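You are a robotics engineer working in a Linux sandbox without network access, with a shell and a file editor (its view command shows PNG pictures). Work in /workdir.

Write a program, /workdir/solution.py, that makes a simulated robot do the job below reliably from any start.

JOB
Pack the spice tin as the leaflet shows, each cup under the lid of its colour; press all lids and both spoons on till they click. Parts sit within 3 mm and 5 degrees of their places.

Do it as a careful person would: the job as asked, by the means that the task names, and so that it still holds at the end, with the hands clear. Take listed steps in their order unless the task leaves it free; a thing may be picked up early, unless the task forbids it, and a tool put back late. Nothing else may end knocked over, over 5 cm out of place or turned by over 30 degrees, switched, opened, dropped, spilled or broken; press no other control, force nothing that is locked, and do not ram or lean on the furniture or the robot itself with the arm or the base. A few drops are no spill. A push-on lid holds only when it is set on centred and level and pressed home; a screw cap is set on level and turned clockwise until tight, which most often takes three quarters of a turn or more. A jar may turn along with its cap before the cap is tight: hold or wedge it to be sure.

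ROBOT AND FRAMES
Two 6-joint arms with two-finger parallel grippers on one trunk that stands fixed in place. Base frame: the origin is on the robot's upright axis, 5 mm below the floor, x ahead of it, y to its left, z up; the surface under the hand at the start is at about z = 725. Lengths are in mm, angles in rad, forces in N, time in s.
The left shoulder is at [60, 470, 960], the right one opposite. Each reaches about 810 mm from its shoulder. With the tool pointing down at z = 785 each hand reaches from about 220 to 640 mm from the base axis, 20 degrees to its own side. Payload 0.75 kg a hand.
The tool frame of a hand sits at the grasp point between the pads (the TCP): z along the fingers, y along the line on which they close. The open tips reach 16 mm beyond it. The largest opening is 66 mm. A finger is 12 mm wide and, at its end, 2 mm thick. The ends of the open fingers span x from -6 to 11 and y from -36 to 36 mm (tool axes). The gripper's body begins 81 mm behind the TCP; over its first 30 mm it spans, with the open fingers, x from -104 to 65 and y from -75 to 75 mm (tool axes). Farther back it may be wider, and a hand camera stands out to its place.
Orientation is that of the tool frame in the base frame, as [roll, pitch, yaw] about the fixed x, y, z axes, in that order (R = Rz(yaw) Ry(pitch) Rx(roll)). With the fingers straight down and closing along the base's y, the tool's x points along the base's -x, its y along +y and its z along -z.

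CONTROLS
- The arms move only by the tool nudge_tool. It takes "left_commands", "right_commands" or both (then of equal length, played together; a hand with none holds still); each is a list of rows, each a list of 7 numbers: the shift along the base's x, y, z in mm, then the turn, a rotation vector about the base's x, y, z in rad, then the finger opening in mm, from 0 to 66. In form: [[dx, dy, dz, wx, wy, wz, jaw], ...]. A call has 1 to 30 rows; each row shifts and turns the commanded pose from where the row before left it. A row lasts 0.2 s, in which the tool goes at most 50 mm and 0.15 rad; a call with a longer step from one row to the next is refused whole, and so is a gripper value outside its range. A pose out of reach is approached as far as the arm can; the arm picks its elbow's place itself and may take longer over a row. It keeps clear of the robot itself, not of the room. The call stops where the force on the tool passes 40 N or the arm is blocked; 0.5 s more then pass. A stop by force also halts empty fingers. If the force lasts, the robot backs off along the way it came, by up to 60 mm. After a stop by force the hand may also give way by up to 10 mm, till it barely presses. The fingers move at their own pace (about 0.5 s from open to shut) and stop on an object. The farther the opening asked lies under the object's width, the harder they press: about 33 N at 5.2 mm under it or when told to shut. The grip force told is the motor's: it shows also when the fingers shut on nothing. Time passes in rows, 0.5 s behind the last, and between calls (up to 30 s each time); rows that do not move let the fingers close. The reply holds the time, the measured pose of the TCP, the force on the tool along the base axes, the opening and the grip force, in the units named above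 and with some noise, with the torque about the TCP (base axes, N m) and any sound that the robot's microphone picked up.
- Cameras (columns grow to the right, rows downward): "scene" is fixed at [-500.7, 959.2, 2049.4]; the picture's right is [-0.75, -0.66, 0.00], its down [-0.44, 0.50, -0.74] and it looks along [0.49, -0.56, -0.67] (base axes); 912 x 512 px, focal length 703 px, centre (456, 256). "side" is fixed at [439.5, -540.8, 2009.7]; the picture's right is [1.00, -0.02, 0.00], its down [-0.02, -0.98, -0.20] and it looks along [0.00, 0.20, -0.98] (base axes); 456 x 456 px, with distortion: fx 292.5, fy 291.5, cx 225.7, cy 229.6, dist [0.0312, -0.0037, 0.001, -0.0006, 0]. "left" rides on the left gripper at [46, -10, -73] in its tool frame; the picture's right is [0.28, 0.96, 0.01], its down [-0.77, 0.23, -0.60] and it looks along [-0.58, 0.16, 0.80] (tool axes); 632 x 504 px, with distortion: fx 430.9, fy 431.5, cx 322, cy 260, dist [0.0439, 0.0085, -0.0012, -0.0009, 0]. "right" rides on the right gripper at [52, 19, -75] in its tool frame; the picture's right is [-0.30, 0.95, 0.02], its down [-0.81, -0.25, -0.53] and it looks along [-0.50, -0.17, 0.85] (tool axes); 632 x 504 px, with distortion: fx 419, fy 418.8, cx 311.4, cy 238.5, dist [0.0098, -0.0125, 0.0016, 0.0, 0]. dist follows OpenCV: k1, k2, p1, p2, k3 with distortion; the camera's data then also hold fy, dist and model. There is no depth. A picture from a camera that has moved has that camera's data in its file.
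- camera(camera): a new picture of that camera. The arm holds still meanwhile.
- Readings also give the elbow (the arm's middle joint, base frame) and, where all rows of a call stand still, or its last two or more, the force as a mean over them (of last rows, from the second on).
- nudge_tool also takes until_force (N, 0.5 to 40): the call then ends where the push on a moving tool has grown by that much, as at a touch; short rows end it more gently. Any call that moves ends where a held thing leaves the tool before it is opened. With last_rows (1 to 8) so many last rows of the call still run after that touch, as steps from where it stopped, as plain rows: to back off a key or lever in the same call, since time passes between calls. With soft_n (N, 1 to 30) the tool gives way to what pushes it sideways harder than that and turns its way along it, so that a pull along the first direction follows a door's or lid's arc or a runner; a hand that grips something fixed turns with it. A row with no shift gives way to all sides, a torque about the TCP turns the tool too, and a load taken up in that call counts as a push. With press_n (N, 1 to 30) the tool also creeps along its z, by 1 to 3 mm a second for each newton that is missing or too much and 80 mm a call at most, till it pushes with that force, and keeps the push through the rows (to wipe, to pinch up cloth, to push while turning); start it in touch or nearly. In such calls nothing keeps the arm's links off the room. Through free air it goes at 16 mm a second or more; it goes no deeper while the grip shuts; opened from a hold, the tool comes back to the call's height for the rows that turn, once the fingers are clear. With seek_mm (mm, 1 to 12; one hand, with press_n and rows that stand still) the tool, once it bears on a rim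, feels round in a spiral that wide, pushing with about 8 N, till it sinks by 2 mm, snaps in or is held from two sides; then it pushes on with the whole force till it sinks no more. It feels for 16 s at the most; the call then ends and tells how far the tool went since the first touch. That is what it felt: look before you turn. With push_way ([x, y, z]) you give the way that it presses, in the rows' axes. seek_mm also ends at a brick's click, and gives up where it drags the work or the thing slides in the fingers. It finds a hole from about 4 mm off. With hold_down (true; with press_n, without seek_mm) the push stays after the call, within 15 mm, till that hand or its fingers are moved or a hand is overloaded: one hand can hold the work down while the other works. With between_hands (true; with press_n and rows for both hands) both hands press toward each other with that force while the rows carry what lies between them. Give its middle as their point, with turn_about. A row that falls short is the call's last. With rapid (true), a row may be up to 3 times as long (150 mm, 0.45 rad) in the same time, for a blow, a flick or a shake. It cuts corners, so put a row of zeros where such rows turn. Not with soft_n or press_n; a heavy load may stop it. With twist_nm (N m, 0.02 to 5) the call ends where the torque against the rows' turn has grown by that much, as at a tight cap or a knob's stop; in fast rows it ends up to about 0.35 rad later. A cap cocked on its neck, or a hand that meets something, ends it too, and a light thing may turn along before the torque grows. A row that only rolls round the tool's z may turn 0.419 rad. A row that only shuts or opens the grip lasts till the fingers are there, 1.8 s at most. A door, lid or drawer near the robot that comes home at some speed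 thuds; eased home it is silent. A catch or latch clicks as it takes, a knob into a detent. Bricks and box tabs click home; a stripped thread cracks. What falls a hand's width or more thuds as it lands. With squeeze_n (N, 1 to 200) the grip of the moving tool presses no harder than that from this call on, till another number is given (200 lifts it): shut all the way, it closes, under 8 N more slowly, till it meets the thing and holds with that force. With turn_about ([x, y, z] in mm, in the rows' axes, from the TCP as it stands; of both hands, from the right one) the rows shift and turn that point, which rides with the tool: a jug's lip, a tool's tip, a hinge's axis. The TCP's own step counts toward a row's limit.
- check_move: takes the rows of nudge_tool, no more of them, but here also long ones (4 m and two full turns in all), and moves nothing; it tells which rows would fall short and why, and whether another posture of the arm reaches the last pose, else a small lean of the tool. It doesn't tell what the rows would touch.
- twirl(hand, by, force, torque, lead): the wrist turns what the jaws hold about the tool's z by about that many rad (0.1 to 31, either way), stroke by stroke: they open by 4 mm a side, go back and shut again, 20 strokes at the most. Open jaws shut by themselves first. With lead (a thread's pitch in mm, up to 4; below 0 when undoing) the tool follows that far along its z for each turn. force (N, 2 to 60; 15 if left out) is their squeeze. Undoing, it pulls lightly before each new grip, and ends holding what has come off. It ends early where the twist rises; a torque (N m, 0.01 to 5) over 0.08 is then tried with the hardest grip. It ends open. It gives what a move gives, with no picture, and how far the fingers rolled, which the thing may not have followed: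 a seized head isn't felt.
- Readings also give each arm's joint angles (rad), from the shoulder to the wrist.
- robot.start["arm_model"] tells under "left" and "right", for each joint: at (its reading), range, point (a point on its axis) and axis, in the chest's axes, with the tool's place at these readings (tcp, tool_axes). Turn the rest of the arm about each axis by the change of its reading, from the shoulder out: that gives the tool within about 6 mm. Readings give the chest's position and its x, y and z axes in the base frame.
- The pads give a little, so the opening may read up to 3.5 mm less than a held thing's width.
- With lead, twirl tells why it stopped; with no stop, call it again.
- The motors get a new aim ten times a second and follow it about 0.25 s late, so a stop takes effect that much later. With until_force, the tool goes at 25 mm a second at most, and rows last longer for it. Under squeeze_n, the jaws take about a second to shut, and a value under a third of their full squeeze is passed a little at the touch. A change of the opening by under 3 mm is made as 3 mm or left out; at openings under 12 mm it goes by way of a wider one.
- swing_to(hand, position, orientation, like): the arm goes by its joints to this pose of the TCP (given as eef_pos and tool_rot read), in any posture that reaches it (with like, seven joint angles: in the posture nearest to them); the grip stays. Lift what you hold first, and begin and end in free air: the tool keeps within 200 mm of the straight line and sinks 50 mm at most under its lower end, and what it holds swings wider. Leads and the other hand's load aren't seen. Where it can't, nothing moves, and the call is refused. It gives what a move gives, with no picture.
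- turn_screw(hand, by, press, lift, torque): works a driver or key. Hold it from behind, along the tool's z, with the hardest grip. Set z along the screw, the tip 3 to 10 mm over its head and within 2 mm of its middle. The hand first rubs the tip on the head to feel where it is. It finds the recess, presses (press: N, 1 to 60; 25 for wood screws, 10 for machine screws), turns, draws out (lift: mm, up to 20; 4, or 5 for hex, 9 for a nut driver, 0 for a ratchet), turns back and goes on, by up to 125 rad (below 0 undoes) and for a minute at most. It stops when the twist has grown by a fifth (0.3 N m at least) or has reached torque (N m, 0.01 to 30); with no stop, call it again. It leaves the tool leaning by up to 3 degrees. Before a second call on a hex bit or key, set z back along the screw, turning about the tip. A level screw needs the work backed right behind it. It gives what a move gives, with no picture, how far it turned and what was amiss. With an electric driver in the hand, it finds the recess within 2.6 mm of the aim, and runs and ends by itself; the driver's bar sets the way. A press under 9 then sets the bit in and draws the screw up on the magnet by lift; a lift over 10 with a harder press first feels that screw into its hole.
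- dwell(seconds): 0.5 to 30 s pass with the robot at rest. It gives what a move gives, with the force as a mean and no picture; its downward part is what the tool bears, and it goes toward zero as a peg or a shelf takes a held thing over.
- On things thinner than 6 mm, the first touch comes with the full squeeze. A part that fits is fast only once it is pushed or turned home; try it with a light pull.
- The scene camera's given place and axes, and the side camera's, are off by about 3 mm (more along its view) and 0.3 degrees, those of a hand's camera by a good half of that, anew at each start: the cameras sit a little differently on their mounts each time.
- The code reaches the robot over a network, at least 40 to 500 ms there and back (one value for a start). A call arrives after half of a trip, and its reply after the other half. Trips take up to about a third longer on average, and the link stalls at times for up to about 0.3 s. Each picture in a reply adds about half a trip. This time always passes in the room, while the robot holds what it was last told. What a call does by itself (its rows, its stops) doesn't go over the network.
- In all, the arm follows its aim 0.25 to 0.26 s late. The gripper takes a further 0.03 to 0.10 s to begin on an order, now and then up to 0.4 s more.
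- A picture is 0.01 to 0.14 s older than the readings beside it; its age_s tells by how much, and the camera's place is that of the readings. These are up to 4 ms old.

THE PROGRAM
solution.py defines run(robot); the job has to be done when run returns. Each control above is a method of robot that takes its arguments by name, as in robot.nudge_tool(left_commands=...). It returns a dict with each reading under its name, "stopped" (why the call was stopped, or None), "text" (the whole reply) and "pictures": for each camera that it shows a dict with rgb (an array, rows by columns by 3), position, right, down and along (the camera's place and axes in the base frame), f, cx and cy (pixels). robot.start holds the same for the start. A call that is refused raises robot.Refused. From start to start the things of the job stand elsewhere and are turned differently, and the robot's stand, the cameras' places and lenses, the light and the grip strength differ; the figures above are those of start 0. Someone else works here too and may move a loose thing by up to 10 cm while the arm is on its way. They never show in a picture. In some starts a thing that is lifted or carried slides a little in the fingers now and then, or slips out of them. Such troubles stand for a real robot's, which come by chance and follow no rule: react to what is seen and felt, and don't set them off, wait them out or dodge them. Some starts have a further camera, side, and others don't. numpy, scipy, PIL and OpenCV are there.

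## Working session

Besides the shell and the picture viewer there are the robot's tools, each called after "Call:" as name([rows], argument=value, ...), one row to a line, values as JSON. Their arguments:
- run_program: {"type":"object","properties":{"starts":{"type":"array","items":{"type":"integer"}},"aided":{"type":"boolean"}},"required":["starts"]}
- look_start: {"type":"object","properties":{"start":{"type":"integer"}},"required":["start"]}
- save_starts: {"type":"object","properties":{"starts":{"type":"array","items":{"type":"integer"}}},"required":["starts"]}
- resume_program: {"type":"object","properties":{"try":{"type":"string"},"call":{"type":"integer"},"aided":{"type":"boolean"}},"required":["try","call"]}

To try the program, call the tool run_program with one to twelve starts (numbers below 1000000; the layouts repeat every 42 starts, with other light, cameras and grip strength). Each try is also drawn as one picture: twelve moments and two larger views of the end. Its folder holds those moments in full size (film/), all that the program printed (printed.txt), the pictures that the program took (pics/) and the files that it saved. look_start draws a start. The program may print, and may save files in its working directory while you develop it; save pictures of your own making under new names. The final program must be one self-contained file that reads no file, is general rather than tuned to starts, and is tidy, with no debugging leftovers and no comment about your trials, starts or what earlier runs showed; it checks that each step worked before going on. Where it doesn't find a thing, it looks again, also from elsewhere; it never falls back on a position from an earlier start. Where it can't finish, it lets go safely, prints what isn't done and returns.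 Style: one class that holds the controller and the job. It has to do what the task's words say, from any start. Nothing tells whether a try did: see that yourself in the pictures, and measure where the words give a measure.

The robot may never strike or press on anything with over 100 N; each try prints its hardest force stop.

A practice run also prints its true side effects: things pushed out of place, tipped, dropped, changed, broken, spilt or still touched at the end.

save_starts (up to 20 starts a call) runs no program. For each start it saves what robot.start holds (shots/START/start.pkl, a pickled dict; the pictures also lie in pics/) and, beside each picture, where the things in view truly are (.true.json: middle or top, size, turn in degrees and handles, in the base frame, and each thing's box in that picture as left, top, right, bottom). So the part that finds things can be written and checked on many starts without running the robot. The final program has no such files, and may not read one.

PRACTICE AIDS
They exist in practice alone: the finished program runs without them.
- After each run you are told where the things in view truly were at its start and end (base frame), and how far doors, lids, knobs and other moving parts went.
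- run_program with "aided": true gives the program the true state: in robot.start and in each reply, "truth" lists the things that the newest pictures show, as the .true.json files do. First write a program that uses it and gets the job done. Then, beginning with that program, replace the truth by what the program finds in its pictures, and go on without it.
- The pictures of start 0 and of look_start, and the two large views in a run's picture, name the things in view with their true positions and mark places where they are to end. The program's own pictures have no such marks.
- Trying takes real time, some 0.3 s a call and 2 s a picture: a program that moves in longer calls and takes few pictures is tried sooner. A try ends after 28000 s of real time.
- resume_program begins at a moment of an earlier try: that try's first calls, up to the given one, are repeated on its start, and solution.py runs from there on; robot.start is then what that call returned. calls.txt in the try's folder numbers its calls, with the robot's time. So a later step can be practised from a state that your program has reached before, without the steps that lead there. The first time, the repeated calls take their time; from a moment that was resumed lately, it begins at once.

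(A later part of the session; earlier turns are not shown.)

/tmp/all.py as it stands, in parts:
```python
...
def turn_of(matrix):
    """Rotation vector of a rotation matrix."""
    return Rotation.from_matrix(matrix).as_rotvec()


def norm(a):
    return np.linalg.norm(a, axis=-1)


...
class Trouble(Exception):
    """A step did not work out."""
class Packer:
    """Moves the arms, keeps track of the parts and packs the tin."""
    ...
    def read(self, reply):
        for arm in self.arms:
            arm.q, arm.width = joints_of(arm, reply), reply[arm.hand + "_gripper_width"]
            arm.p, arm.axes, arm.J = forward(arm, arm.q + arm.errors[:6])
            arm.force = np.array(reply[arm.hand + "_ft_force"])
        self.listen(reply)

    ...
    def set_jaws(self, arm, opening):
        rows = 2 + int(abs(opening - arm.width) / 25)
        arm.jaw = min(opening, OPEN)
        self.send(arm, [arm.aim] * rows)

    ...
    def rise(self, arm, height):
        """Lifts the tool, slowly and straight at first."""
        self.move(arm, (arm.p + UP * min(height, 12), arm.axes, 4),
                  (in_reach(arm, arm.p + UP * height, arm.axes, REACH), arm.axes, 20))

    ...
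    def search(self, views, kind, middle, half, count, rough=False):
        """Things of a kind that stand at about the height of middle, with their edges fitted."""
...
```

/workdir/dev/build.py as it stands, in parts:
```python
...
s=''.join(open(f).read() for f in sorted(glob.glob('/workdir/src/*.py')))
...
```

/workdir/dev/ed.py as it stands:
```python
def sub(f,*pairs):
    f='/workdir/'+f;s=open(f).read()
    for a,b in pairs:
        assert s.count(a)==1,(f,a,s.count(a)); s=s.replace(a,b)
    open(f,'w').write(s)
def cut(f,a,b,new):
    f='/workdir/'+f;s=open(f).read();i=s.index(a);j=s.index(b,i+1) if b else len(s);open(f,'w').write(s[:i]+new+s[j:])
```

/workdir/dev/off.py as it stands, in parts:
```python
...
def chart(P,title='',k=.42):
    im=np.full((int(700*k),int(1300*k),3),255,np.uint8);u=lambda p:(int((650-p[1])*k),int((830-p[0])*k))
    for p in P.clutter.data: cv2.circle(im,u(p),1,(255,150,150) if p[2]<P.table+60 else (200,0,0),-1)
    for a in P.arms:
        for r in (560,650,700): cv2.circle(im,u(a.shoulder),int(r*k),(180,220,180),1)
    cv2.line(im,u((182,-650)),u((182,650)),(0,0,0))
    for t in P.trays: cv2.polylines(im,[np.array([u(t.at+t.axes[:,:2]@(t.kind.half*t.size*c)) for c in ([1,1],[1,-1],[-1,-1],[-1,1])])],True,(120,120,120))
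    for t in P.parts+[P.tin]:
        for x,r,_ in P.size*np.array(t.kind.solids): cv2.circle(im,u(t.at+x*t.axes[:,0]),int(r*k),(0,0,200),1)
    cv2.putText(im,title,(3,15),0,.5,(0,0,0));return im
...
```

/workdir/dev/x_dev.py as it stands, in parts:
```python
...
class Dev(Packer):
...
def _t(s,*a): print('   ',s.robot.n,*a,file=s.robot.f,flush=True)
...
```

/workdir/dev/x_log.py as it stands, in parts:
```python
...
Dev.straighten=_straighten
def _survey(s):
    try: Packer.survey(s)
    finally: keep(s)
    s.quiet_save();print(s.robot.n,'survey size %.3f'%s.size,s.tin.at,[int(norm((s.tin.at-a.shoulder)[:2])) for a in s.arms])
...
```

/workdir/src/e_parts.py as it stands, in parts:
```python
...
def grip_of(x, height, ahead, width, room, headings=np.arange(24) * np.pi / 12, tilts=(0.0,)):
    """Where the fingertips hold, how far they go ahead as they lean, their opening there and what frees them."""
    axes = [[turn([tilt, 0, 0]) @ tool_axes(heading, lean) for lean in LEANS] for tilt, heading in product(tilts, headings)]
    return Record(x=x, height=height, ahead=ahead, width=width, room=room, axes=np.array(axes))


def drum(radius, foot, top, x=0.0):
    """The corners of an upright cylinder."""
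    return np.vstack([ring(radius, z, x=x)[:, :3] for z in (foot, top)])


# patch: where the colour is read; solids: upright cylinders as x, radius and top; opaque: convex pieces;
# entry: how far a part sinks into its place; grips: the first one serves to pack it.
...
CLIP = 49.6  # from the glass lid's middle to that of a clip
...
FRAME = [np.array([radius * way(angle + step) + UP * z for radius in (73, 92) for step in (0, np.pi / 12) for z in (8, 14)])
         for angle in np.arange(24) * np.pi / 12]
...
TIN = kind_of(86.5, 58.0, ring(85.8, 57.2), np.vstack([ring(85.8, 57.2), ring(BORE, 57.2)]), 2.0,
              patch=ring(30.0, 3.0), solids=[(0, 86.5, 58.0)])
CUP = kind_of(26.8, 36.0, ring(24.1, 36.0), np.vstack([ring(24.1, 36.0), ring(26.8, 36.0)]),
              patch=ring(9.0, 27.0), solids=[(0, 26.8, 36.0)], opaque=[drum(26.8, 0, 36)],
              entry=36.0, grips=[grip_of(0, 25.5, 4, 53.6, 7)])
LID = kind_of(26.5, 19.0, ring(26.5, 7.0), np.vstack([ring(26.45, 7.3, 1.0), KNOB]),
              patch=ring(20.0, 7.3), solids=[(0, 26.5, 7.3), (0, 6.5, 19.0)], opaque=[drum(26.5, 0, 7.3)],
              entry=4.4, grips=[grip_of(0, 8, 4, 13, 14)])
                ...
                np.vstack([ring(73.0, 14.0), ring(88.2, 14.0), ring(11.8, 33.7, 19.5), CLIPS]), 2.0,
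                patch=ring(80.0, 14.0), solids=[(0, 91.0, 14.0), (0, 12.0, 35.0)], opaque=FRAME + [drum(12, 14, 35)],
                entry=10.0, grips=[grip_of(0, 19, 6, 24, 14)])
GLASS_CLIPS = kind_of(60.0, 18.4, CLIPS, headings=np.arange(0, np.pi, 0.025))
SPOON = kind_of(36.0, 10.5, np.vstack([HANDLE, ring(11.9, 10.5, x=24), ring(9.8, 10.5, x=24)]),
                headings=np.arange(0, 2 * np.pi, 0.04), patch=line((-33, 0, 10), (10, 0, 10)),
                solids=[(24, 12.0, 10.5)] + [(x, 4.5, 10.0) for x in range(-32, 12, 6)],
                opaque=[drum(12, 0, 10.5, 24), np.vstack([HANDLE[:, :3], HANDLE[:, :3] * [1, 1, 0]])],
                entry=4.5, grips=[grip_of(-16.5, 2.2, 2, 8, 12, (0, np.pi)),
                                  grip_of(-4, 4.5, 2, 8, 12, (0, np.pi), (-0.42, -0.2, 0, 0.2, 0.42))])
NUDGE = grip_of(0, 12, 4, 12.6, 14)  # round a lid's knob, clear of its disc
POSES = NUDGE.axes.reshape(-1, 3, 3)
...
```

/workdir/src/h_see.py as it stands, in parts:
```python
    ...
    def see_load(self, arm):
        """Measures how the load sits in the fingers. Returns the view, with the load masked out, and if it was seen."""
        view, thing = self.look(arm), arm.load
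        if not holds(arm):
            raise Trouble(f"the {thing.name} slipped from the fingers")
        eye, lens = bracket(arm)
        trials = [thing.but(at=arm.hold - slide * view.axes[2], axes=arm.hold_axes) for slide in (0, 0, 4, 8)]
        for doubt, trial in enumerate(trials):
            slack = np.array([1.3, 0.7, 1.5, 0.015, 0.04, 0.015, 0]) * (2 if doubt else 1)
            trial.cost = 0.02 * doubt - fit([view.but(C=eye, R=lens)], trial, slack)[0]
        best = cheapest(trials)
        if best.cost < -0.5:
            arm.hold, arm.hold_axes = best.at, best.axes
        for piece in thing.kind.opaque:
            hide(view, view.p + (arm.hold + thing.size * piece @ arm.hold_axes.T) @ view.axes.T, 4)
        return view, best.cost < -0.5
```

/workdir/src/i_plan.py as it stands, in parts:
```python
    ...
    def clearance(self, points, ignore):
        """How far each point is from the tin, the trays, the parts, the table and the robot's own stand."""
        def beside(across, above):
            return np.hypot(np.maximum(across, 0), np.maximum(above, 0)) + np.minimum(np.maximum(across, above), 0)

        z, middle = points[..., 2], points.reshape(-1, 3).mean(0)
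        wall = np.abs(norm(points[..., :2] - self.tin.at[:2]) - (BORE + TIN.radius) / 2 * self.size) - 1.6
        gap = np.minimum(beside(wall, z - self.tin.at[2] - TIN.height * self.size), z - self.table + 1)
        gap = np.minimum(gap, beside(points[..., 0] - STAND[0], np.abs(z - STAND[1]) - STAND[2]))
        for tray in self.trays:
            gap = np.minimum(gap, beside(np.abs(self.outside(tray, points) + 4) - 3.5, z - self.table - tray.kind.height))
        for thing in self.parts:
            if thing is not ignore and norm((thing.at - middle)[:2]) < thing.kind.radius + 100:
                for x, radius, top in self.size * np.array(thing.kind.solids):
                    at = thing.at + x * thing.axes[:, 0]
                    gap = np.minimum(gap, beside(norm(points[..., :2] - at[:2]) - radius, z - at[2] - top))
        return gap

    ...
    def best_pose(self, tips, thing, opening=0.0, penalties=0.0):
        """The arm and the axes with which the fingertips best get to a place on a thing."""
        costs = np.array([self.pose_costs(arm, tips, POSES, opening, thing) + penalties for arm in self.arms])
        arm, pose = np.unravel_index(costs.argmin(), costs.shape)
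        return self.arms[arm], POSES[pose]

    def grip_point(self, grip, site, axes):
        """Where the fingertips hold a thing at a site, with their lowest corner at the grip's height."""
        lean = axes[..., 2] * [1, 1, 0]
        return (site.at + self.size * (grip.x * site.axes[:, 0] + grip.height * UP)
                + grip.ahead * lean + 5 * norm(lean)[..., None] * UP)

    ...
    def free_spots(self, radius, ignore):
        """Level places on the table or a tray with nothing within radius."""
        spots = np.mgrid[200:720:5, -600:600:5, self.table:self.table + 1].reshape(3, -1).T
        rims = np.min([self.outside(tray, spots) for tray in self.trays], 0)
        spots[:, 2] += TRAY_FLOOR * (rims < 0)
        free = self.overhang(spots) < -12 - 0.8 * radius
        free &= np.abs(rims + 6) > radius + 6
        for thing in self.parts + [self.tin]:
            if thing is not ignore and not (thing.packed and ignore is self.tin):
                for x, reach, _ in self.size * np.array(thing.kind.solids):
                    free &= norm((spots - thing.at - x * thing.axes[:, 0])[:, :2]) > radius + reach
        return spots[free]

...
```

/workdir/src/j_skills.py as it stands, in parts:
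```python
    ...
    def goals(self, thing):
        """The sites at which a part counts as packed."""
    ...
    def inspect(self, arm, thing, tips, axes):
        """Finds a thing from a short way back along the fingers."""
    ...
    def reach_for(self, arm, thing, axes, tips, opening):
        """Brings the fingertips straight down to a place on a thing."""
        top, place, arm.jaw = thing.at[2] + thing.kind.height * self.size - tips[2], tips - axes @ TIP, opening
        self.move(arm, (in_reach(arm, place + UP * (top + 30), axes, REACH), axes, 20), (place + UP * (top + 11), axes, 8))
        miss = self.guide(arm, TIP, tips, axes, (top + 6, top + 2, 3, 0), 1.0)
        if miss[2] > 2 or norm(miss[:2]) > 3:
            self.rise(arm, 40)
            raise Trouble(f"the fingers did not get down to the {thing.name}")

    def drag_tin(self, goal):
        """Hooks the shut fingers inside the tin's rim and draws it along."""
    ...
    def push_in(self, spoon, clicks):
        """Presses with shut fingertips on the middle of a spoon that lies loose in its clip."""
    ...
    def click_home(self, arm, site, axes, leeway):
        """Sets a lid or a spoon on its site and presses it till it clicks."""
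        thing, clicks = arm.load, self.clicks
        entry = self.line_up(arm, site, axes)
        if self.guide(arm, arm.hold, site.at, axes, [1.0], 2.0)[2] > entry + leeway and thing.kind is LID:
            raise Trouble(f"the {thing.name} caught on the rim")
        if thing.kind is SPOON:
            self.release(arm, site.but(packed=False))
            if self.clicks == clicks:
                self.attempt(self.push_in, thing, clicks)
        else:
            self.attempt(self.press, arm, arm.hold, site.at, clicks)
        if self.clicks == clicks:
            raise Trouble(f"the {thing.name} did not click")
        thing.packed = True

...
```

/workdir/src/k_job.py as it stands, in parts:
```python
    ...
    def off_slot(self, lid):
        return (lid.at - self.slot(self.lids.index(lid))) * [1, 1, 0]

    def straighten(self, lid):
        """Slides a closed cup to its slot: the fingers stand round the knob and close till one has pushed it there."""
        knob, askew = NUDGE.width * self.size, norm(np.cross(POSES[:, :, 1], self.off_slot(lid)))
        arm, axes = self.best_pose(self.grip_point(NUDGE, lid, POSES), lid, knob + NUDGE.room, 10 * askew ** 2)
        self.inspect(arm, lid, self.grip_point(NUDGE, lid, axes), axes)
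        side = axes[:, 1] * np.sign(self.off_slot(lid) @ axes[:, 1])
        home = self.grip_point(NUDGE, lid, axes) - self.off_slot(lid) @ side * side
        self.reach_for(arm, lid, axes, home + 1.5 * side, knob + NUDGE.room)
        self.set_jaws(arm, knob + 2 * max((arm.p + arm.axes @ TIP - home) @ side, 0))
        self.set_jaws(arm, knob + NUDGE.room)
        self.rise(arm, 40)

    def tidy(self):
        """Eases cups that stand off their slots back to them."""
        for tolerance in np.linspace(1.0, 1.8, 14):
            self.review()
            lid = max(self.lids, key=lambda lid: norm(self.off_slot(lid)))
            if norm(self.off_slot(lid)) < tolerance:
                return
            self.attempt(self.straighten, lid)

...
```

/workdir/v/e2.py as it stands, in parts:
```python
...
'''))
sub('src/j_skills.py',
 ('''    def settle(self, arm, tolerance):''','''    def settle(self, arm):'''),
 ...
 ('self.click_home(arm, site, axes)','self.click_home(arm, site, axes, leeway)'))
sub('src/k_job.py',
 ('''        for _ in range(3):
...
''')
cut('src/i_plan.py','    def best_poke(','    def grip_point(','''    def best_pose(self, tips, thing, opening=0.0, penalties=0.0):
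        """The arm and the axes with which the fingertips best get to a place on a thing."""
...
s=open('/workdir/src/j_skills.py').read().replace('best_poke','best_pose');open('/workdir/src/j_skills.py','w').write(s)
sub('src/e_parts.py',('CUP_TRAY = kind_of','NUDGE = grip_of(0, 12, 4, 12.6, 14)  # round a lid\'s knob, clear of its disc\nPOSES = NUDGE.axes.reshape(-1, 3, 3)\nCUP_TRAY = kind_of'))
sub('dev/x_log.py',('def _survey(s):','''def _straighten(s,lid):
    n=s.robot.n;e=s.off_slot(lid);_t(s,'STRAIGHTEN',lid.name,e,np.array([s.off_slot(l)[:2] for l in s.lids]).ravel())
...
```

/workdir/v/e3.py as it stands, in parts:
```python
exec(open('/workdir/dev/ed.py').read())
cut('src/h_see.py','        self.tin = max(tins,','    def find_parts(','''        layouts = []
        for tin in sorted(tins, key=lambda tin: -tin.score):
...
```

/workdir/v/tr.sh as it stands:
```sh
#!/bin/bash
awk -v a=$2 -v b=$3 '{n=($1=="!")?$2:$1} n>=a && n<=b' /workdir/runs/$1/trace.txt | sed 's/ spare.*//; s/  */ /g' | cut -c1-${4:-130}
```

View /workdir/v/a.png

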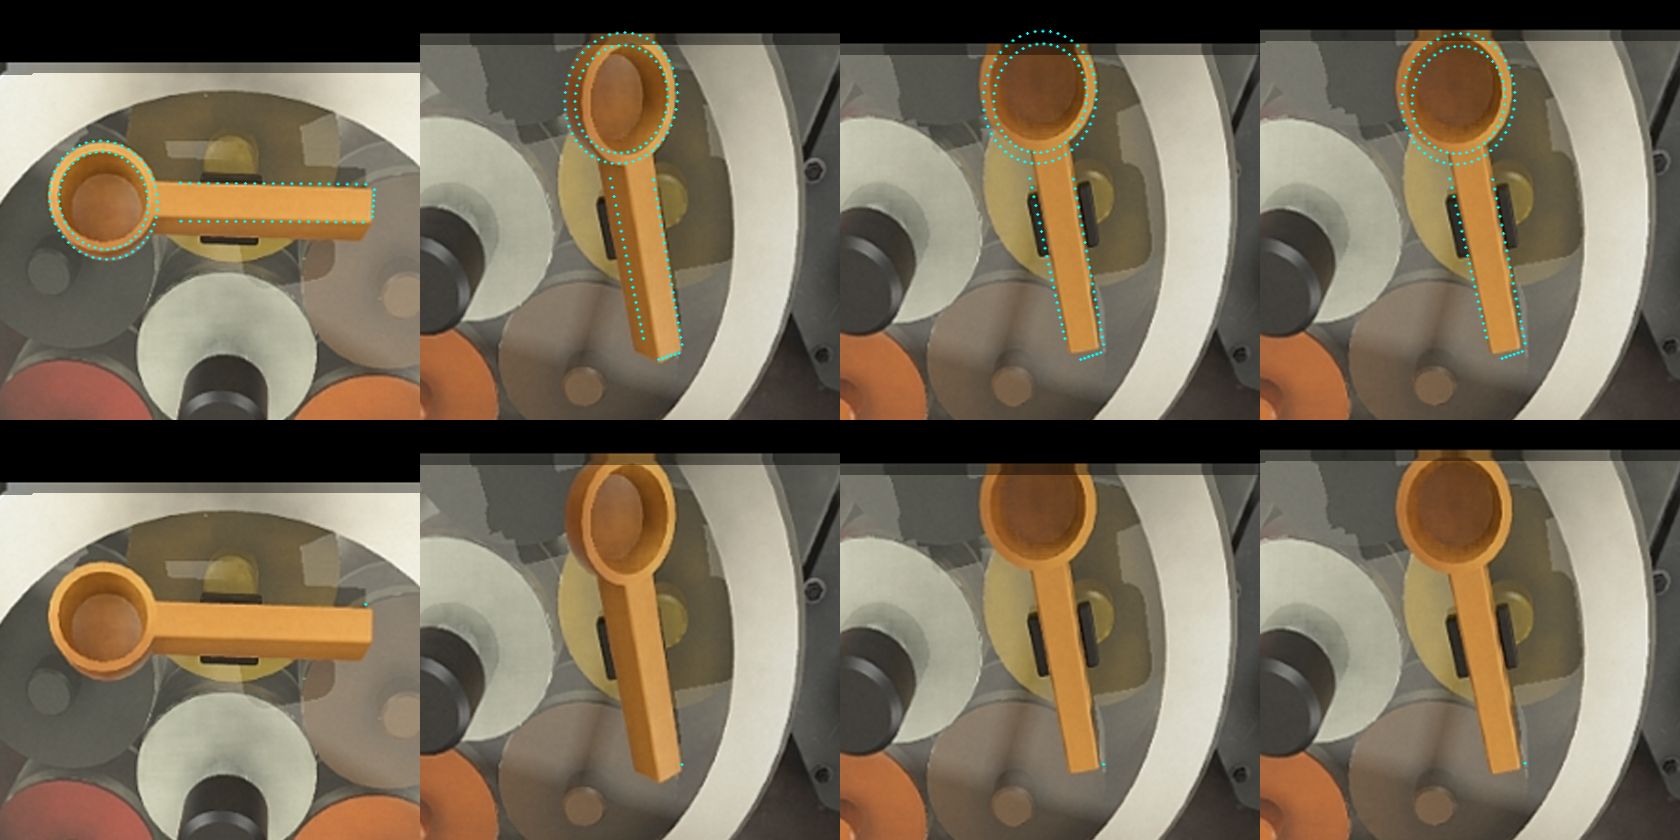

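```bash
cd /workdir && cat > dev/a_spoon.py <<'E'
import re,glob,sys
for f in sorted(sum([glob.glob(f'/workdir/runs/{r}_*/trace.txt') for r in sys.argv[1:]],[])):
    cur='';o=[]
    for l in list(open(f))+['0 TRANSFER x']:
        l=re.sub(r' +',' ',l)
        m=re.search(r'TRANSFER (.*)',l)
        if m:
            if any('G' in x for x in o): print(f.split('/')[-2],' '.join(o))
            cur=m[1];o=[]
        if 'spoon' not in cur: continue
        m=re.search(r'(\d+) HOLD .* w \S+ (.*)',l)
        if m: o.append(m[1]+re.sub(r'(\d\d)\.\d?',r'\1',m[2]))
        m=re.search(r'GUIDE (.*) to \[1\.\]',l)
        if m: o.append('G'+m[1])
        m=re.search(r'LIES (.*)',l)
        if m: o.append('L'+m[1])
E
python dev/a_spoon.py 046 049
```

```text
046_start0 832[-0. 0.6 -0.2] [ -4.5 -11 -0.7] 834[ 0.1 0.1 -0. ] [-1.1 2.2 -2.1] G[ 0.7 -0.3 1.2]
046_start0 888[-0. 0.6 -0.1] [-1.1 8.2 4.9] 890[ 0.3 0.2 -0.3] [-3.4 9.1 -0.6] G[0.3 0.5 4.1]
046_start10 929[-0.1 -0.1 -0.3] [ 3.4 1.7 -2. ] 931[-0. -0. -0.1] [ 4.4 -3.7 -0.4] G[0.1 0.2 0.7]
046_start10 965[-0.6 -0.1 -0.3] [ 2.4 -5.3 -4.8] 967[ 0.1 -0. -0. ] [2.5 2.7 0.6] G[ 0.3 -0.2 1.7]
046_start10 1014[ 0.7 -0.3 -0.6] [11 1.6 -4.3] 1016[-0.2 0.1 0.3] [-1.1 -2.9 -0.2] G[ 0. -0. 3.5]
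046_start10 1043[ 0.9 -0.1 -0.7] [ 20 0.2 -18] 1045[-0.1 -0. 0.1] [ 0.8 -0.4 -0.5] G[-0.5 0.3 0.8]
046_start15 590[ 1.2 -0. 0.1] [ 8.7 11 1.9] 592[-0.2 0.1 -0.2] [ 0.3 -2.8 2.3] G[0.1 0.5 2.5]
046_start15 623[0.7 0.5 0.6] [-12 -40 1.9] 625[-0.1 0. 1.2] [ -4.6 -44 1.4] G[-0.1 0.4 1.5]
046_start16 683[0.4 0.1 0.1] [-0.2 -8.5 -0.4] 686[ 0.4 -0.2 -0.3] [ 1.2 -2.1 -5.2] G[ 0.5 -1. 4.1]
046_start16 733[ 0.4 -0.2 0.5] [ 0.8 -63 15] 735[-1.2 0. -0.2] [ -3.7 39 -15] G[-0.5 0.6 1.8]
046_start19 748[-0.1 0.5 -0.7] [ 4.2 -0.7 -2. ] 750[ 0.2 -0. -0.2] [ 1.4 4.2 -2.6] G[-0.1 0.2 1.7]
046_start19 789[-1. 0.3 0. ] [-2.5 -8.1 4.8] 791[ 0.2 0.1 -0.3] [ 5.8 3.7 -3.7] G[-0. -0.2 2. ]
046_start24 717[ 0.2 0.1 -1. ] [ 1. -0.1 -0.6] 719[ 0.2 -0. -0.2] [ 1.7 2.7 -1.6] G[-0.2 0.4 2.1]
046_start24 753[ 0.3 0.2 -0.3] [ 3.2 5.7 -3.8] 756[ 0.1 -0.1 -0. ] [ 1.2 2.2 -1.1] G[ 1.2 -1.3 3.3]
046_start28 710[ 0.2 0.4 -1.1] [ 8. -6.5 -8.1] 712[ 0.2 -0.1 -0.4] [ 5.1 3.9 -3.8] G[-0.1 -0. 1.9]
046_start28 766[-0.3 0.3 -1.4] [3.6 1.4 5.6] 768[ 0.2 0.1 -0.3] [ 0.7 2.2 -7.7] G[ 0.2 -0.3 1.9]
046_start28 817[-0.4 0.4 -0.9] [ 5.3 -9.7 -0.6] 819[ 0.2 0. -0.3] [ 0.3 1.8 -1.6] G[ 0.2 -0.2 2.2]
049_start11 702[-0.3 -0.1 -0.3] [ 1.9 9.2 -2. ] 704[ 0.1 -0.1 -0.1] [1.6 7.1 0.7] G[ 0.1 -0.3 1.6]
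049_start11 757[-0.2 -0.2 -0.4] [ 0.8 3. -4.1] 759[ 0.1 -0.1 -0.1] [0.6 1.8 0.1] G[-0.4 0.5 1.6]
049_start21 863[-0.1 0.9 -1. ] [ 0.9 17 11] 865[ 0. 0. -0.1] [-0.2 1.6 -3.3] G[-0.2 0.4 1.7]
049_start21 901[ 0.8 0.8 -1.3] [20 8.3 0.3] 903[ 0.1 0. -0.2] [-1.6 6.4 -1.9] G[-0.5 1.1 1.3]
049_start25 1063[-0.2 0.4 -0.5] [-7. 4.6 -0.3] 1065[ 0.1 -0.1 -0.2] [1.8 1.8 4.6] G[0.7 0.3 3.9]
049_start25 1102[0. 0.6 0.3] [-7.4 7.8 11] 1104[-0. -0. -0.1] [-14 -2.8 2.8] G[-0.2 -0.1 1.8]
049_start27 956[-0.2 -0.5 -0.7] [ 0.9 -1.5 3.2] 959[ 1. 0.5 -1.3] [ -9.5 -33 -45 ] G[ 0.5 -1.2 6.3]
049_start29 902[-1.6 0.6 -0.8] [ 6.4 7.5 -1.6] 904[ 0. -0.1 -0. ] [3.7 0.3 1.4] G[ 0.1 -0.7 3.2]
049_start29 944[-0.5 0.5 -0.2] [ 8.3 15 -6.4] 946[ 0.1 -0.1 -0.4] [ 8.7 6. -0.3] G[ 0.4 -0.4 1.9]
049_start3 825[-0. 0.1 -0.6] [ 4.7 10 -3.1] 827[ 0.2 -0.1 -0.3] [ 3.4 4.9 -1.6] G[ 0.6 -1.2 4.4]
049_start3 855[ 2. 0.4 -6.3] [-0.5 11 -9.5] 857[ 0.2 -0. 0.4] [-0.5 18 1.7] G[-0.1 0.3 4.2]
049_start3 911[ 0.2 0.1 -0.6] [ 3.3 4.6 -5.1] 913[ 0.1 -0.1 -0.2] [1.6 1.7 0.2] G[-0. -0.3 2. ]
049_start34 678[-0.3 -0.1 -0.8] [ 2.9 -3.9 -2.4] 680[ 0.2 -0.1 -0.2] [2.7 6.2 0.6] G[-0. -0.5 2.2]
049_start34 713[-1.3 -0.1 -1. ] [-0.7 -8.3 6. ] 715[ 0.1 0.1 -0.1] [ 2.7 4.8 -0.5] G[-0.3 0. 1.4]
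```

```bash
cd /workdir && python - <<'E'
import re,glob
o=[]
for f in sorted(glob.glob('/workdir/runs/04[69]_*/trace.txt')):
    cur=None
    for l in open(f):
        m=re.search(r'TRANSFER (.*)',l)
        if m: cur=m[1]
        m=re.search(r'PRESS0 \[(.*?)\]',l)
        if m and 'glass' in cur: o.append(m[1].split()[2])
print(' '.join(o))
E
bash v/tr.sh 049_start3 484 551 110 | sed 's/goal \[[^]]*\]//'
```

```text
4.7 3.5 1.3 5.6 1.1 5.6 1.5 1.4 1. 1.1 7.4 1. 1.5 2.6
 484 HOLD green lid w 11.0 [ 0.6 0. -1.1] [ -0.2 -12.1 0.1]
485 813.7 l  miss [-0.3 1.3 -0.8] [5.7 0.6 1.4] F [-8. 9.1 3.4] w 11.0
 486 HOLD green lid w 11.0 [0. 0. 0.1] [-0.8 -0.9 0.3]
 486 SEE [331.8 -71.9 711.8] head 194.7 ti gr [0.7 0.6 0.7 0.4 1.5 0.3 0.9]
487 816.0 l  miss [-0.3 0.3 -1. ] [-0.2 -2.4 -2.7] F [-11.7 20.8 2.2] w 11.0
488 817.6 l  miss [ 0.8 -0.3 1.8] [-6. 0.1 -0.9] F [-0.5 -0.3 4.6] w 11.0
 488 GUIDE [ 0.8 -0.4 18. ] to [16.3] calls 1
489 819.0 l  miss [-0.8 0.1 -1.3] [3.8 2. 1. ] F [-5.6 7. 3.9] w 11.0
490 820.0 l  miss [ 0.6 -0.9 0.1] [ 1. 1.2 -0.7] F [-13.1 21. 3.9] w 11.0
491 821.1 l  miss [ 0.6 -1. 0.7] [-5.2 -2.6 0.4] F [ 3.6 -5.9 4.9] w 11.0
492 822.4 l  miss [-0.2 -0.7 0.1] [-3. 0.9 -0.5] F [ 5.4 -10.7 1.1] w 11.0
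 492 GUIDE [-0.2 -0.8 2.1] to [2] calls 4
493 824.4 l  miss [ 0.1 1.4 -0.3] [5.7 2.7 3.2] F [-4.6 8.4 4.6] w 11.0
494 825.5 l  miss [ 0.3 -0.2 0. ] [ 1.4 1. -0.2] F [-12.9 21.8 3.2] w 11.0
 496 GUIDE [0.1 0.6 2.5] to [2] calls 3
 497 GUIDE [ 0.2 -0.8 3.7] to [1.] calls 1
 497 TROUBLE put the green lid caught on the rim
498 831.3 l  miss [-1. 1.4 -1.6] [ 3.3 0.4 -1.5] F [-0.5 1.7 -8.1] w 11.0
 499 HOLD green lid w 11.0 [-0. -0. 0.] [ 1.3 -1.1 -0.5]
500 833.0 l  miss [ 0.8 -0.9 2.3] [-1.3 2.3 -1.2] F [ 11.5 -23.5 -4.4] w 11.0
 501 HOLD green lid w 11.0 [ 0.1 0. -0.1] [-2.2 1.3 0.8]
 501 SEE [331.9 -72.7 712. ] head 194.5 ti wh bl gr [0.7 0.5 0.8 0.5 1.9 0.4 1. ]
502 835.1 l  miss [ 0. -0.9 -0.2] [-3.3 -7.8 3.5] F [-11. 17. 3.] w 11.0
503 836.7 l  miss [ 0.7 -0.1 0.9] [2.1 0.7 1.5] F [ 2. -4.6 5.5] w 11.0
 503 GUIDE [ 0.7 -0. 17.2] to [16.3] calls 1
504 838.0 l  miss [ 0.5 0.6 -2.2] [ 0.1 6.3 -1. ] F [-14.2 21.4 3.5] w 11.0
505 839.2 l  miss [-0.4 1.1 -0.5] [ 4.1 2.7 -0.3] F [-10. 16.5 4.7] w 11.0
506 840.2 l  miss [-0.1 1.3 -0.9] [ 2.4 -1.6 1.7] F [-11.7 21. 3.9] w 11.0
 506 GUIDE [-0.1 1.4 1.1] to [2] calls 3
507 842.2 l  miss [-0.7 -0.6 -0.8] [-0.3 1.9 1.8] F [ 2.6 -4.1 3.8] w 11.0
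508 843.2 l  miss [-1.2 1.2 -1.1] [ 6.5 3.5 -0.2] F [-12.9 20.8 3.5] w 11.0
509 844.4 l  miss [-0.4 0.1 -0.4] [-0.1 -0.1 0. ] F [-13.2 22.1 3.7] w 11.0
511 846.8 l  miss [ 0.5 -1.4 2.2] [-6.7 -2.1 -1. ] F [-7.1 8.4 4.1] w 11.0
 511 GUIDE [ 0.5 -1.5 4.2] to [2] calls 4
512 848.8 l  miss [ 1.4 -0.8 2.3] [-7.3 -6.4 -0.8] F [ 2.4 -3.2 4.5] w 11.0
513 850.4 l  miss [ 1.6 -2.4 3.8] [-4.9 -0.6 1.2] F [ 9.1 -14. 2.9] w 11.0
 513 GUIDE [ 1.6 -2.5 12.8] to [2] calls 1
514 852.4 l  miss [-1.5 1.9 -3.7] [ 9.5 4. -1.2] F [-12.3 20.7 2.8] w 11.0
 515 GUIDE [ 1.2 -1.8 13.1] to [2] calls 1
516 855.8 l  miss [-0.9 0. -2.9] [ 5.6 4.2 -3. ] F [-5.3 10.1 4.5] w 11.0
 516 TROUBLE put the green lid could not be lined up
517 857.6 l  miss [-0.4 1.1 -1.6] [ 3.7 0.9 -1.3] F [ 1. -0.7 -8. ] w 11.0
 518 HOLD green lid w 11.0 [-0.2 0.1 0.2] [ -4.7 -12.2 1.7]
519 859.3 l  miss [ 0.2 -0.3 1.1] [ 1.2 -1.9 -1.5] F [ 14.5 -20. -5.4] w 11.0
 520 HOLD green lid w 11.0 [ 0.2 -0.2 -0.4] [ 3.6 4.4 -1.3]
 520 SEE [332. -72.5 711.6] head 194.4 ti re gr [0.7 0.5 0.9 0.2 1.8 0.5 1. ]
521 861.5 l  miss [-1.4 0.8 -0.8] [0.4 3.8 0.6] F [-11.6 21.8 2. ] w 11.0
522 863.1 l  miss [ 0.6 -1.2 -0. ] [3.2 1. 0.1] F [-9.2 14.5 4. ] w 11.0
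 522 GUIDE [ 0.6 -1.1 16.2] to [16.3] calls 1
523 864.3 l  miss [-0.1 0.1 -1.8] [-4.1 -4.2 0.5] F [ 3.2 -6.8 3.9] w 11.0
 526 GUIDE [-1.1 1.7 -1.9] to [2] calls 4
527 870.1 l  miss [ 0.6 -1.1 2. ] [-5.1 -7.5 -0.6] F [0.5 0. 4.1] w 11.0
529 872.4 l  miss [0. 0.4 0.6] [ 4.8 3. -0.3] F [-12.7 22.4 2.5] w 11.0
530 873.6 l  miss [ 0.3 -0.7 1.6] [-5.4 -0.6 1.2] F [-7.3 13.4 4.1] w 11.0
531 874.8 l  miss [-0.1 -1. 0.1] [-4.8 -1.2 1.1] F [-6.7 10.7 3.8] w 11.0
 531 GUIDE [-0.1 -1.1 2.1] to [2] calls 4
532 876.8 l  miss [-0.6 0.6 -2.1] [ 3.8 3. -0.8] F [-11.1 18.2 3.9] w 11.0
533 877.8 l  miss [ 0.4 -1.1 1.1] [ 1.1 1.6 -0.8] F [-14.3 22.8 2.5] w 11.0
534 879.0 l  miss [-0.1 -0.8 0.6] [-4.6 -1.5 0.4] F [-3.7 4.7 4.1] w 11.0
535 880.2 l  miss [ 0.3 -0.4 1.8] [ 1.8 0.8 -0.4] F [-0.1 -1.6 4.8] w 11.0
 536 GUIDE [ 0.3 -0.4 2.4] to [2] calls 4
 537 GUIDE [ 0.7 -1.8 5.4] to [1.] calls 1
 537 PRESS0 [ 0.7 -1.8 5.4] F [ 3.2 -2.1 8. ]
 538 PRESS [ 0.7 -2.2 4.6] F [-4.4 -0.9 9.1] 11.0 None
 539 PRESS [ 0.2 -0.7 2.4] F [-1.6 -0.8 10.3] 11.0 None
 540 PRESS [ 0.1 -0.3 2.3] F [-7.9 -1.4 12.2] 11.0 None
 541 PRESS [-0. -0. 2.3] F [-9.2 -0.7 15.1] 11.0 None
 542 PRESS [ 0.2 -0.1 2.1] F [ 5.4 -1.1 16.2] 11.0 None
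 543 PRESS [0.2 0.2 2. ] F [13.3 -0.4 20. ] 11.0 None
 544 PRESS [-0. 0.5 1.1] F [20.1 -0.8 22.1] 11.0 None
 545 PRESS [-0. 0.5 1.1] F [ 9. -0.8 23.1] 11.0 None
 546 PRESS [-0.4 1.5 0.9] F [-15.6 -1.3 24.7] 11.0 None
 547 PRESS [-0. 1.3 0.6] F [21. -1. 30.7] 11.0 None
 548 PRESS [-0.2 1.5 0.6] F [-19.1 -0.9 31. ] 11.0 None
 549 PRESS [-0.2 1.5 0.6] F [-7.9 0.1 33.4] 11.0 None
 550 PRESS [-0.1 0.9 0.8] F [-0.2 -1.1 11. ] 11.0 None
 550 TROUBLE put the green lid did not click
551 897.9 l  miss [-1.2 1.2 -0.1] [ 4.2 2.9 -3.5] F [-2. 0.5 -7.7] w 11.0
```

```bash
cd /workdir && cat > v/e4.py <<'E'
exec(open('/workdir/dev/ed.py').read())
sub('src/e_parts.py',
 ('solids: upright cylinders as x, radius and top','solids: upright cylinders as x, y, radius and top'),
 ('solids=[(0, 86.5, 58.0)]','solids=[(0, 0, 86.5, 58.0)]'),
 ('solids=[(0, 26.8, 36.0)]','solids=[(0, 0, 26.8, 36.0)]'),
 ('solids=[(0, 26.5, 7.3), (0, 6.5, 19.0)]','solids=[(0, 0, 26.5, 7.3), (0, 0, 6.5, 19.0)]'),
 ('''solids=[(0, 91.0, 14.0), (0, 12.0, 35.0)], opaque=FRAME + [drum(12, 14, 35)],
''','''opaque=FRAME + [drum(12, 14, 35)],
                solids=[(0, 0, 91.0, 14.0), (0, 0, 12.0, 35.0), (0, -CLIP, 9.0, 18.4), (0, CLIP, 9.0, 18.4)],
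'''),
 ('solids=[(24, 12.0, 10.5)] + [(x, 4.5, 10.0)','solids=[(24, 0, 12.0, 10.5)] + [(x, 0, 4.5, 10.0)'),
 ('grips=[grip_of(-16.5, 2.2, 2, 8, 12, (0, np.pi)),','grips=[grip_of(-19.5, 2.2, 2, 8, 12, (0, np.pi)), grip_of(-30, 2.2, 2, 8, 12, (0, np.pi)),'))
sub('src/i_plan.py',
 ('''                for x, radius, top in self.size * np.array(thing.kind.solids):
                    at = thing.at + x * thing.axes[:, 0]
''','''                for x, y, radius, top in self.size * np.array(thing.kind.solids):
                    at = thing.at + thing.axes @ [x, y, 0]
'''),
 ('''                for x, reach, _ in self.size * np.array(thing.kind.solids):
                    free &= norm((spots - thing.at - x * thing.axes[:, 0])[:, :2]) > radius + reach
''','''                for x, y, reach, _ in self.size * np.array(thing.kind.solids):
                    free &= norm((spots - thing.at - thing.axes @ [x, y, 0])[:, :2]) > radius + reach
'''))
sub('src/h_see.py',
 ('''            slack = np.array([1.3, 0.7, 1.5, 0.015, 0.04, 0.015, 0]) * (2 if doubt else 1)
            trial.cost = 0.02 * doubt - fit''','''            slack = [2.6, 0.8, 3, 0.02, 0.08, 0.015, 0] if doubt else [1.3, 0.7, 1.5, 0.015, 0.04, 0.012, 0]
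            trial.cost = 0.035 * np.sqrt(doubt) - fit'''))
sub('src/j_skills.py',
 ('''> entry + leeway and thing.kind is LID:
            raise Trouble(f"the {thing.name} caught on the rim")''','''> entry + leeway:
            raise Trouble(f"the {thing.name} caught on an edge")'''),
 ('''"""Brings the fingertips straight down to a place on a thing."""''','''"""Brings the fingertips straight down to a place on a thing. Returns where they have got to, from there."""'''),
 ('''            raise Trouble(f"the fingers did not get down to the {thing.name}")
''','''            raise Trouble(f"the fingers did not get down to the {thing.name}")
        return miss
'''))
cut('src/k_job.py','    def straighten(','    def tidy(','''    def straighten(self, lid):
        """Shuts the fingers on a closed cup's knob with their middle over its slot, which draws the cup there."""
        opening, askew = NUDGE.width + NUDGE.room, norm(np.cross(POSES[:, :, 1], self.off_slot(lid)))
        arm, axes = self.best_pose(self.grip_point(NUDGE, lid, POSES), lid, opening, 10 * askew ** 2)
        self.inspect(arm, lid, self.grip_point(NUDGE, lid, axes), axes)
        across = axes[:, 1]
        home = self.grip_point(NUDGE, lid, axes) - self.off_slot(lid) @ across * across
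        if any(abs(self.reach_for(arm, lid, axes, home, opening) @ across) < tolerance for tolerance in (0.5, 0.7, 1.0)):
            self.set_jaws(arm, NUDGE.width - 9)
            self.set_jaws(arm, opening)
        self.rise(arm, 40)

''')
sub('src/k_job.py',('np.linspace(1.0, 1.8, 14)','np.linspace(1.2, 2.0, 12)'))
sub('src/e_parts.py',('grip_of(0, 12, 4, 12.6, 14)','grip_of(0, 10.5, 4, 13, 14)'))
sub('dev/x_log.py',('def _survey(s):','''def _push_in(s,t,c):
    try: Packer.push_in(s,t,c)
    finally: g=s.goals(t)[0];_t(s,'LIES',g.axes.T@(t.at-g.at),turn_of(g.axes.T@t.axes)[2:]*57.3)
Dev.push_in=_push_in
def _survey(s):'''))
E
python v/e4.py && sed -i 's/for x,r,_ in P.size\*np.array(t.kind.solids): cv2.circle(im,u(t.at+x\*t.axes\[:,0\])/for x,y,r,_ in P.size*np.array(t.kind.solids): cv2.circle(im,u(t.at+t.axes@[x,y,0])/' dev/off.py && python dev/build.py x_dev.py x_log.py
```

```text
(no output)
```

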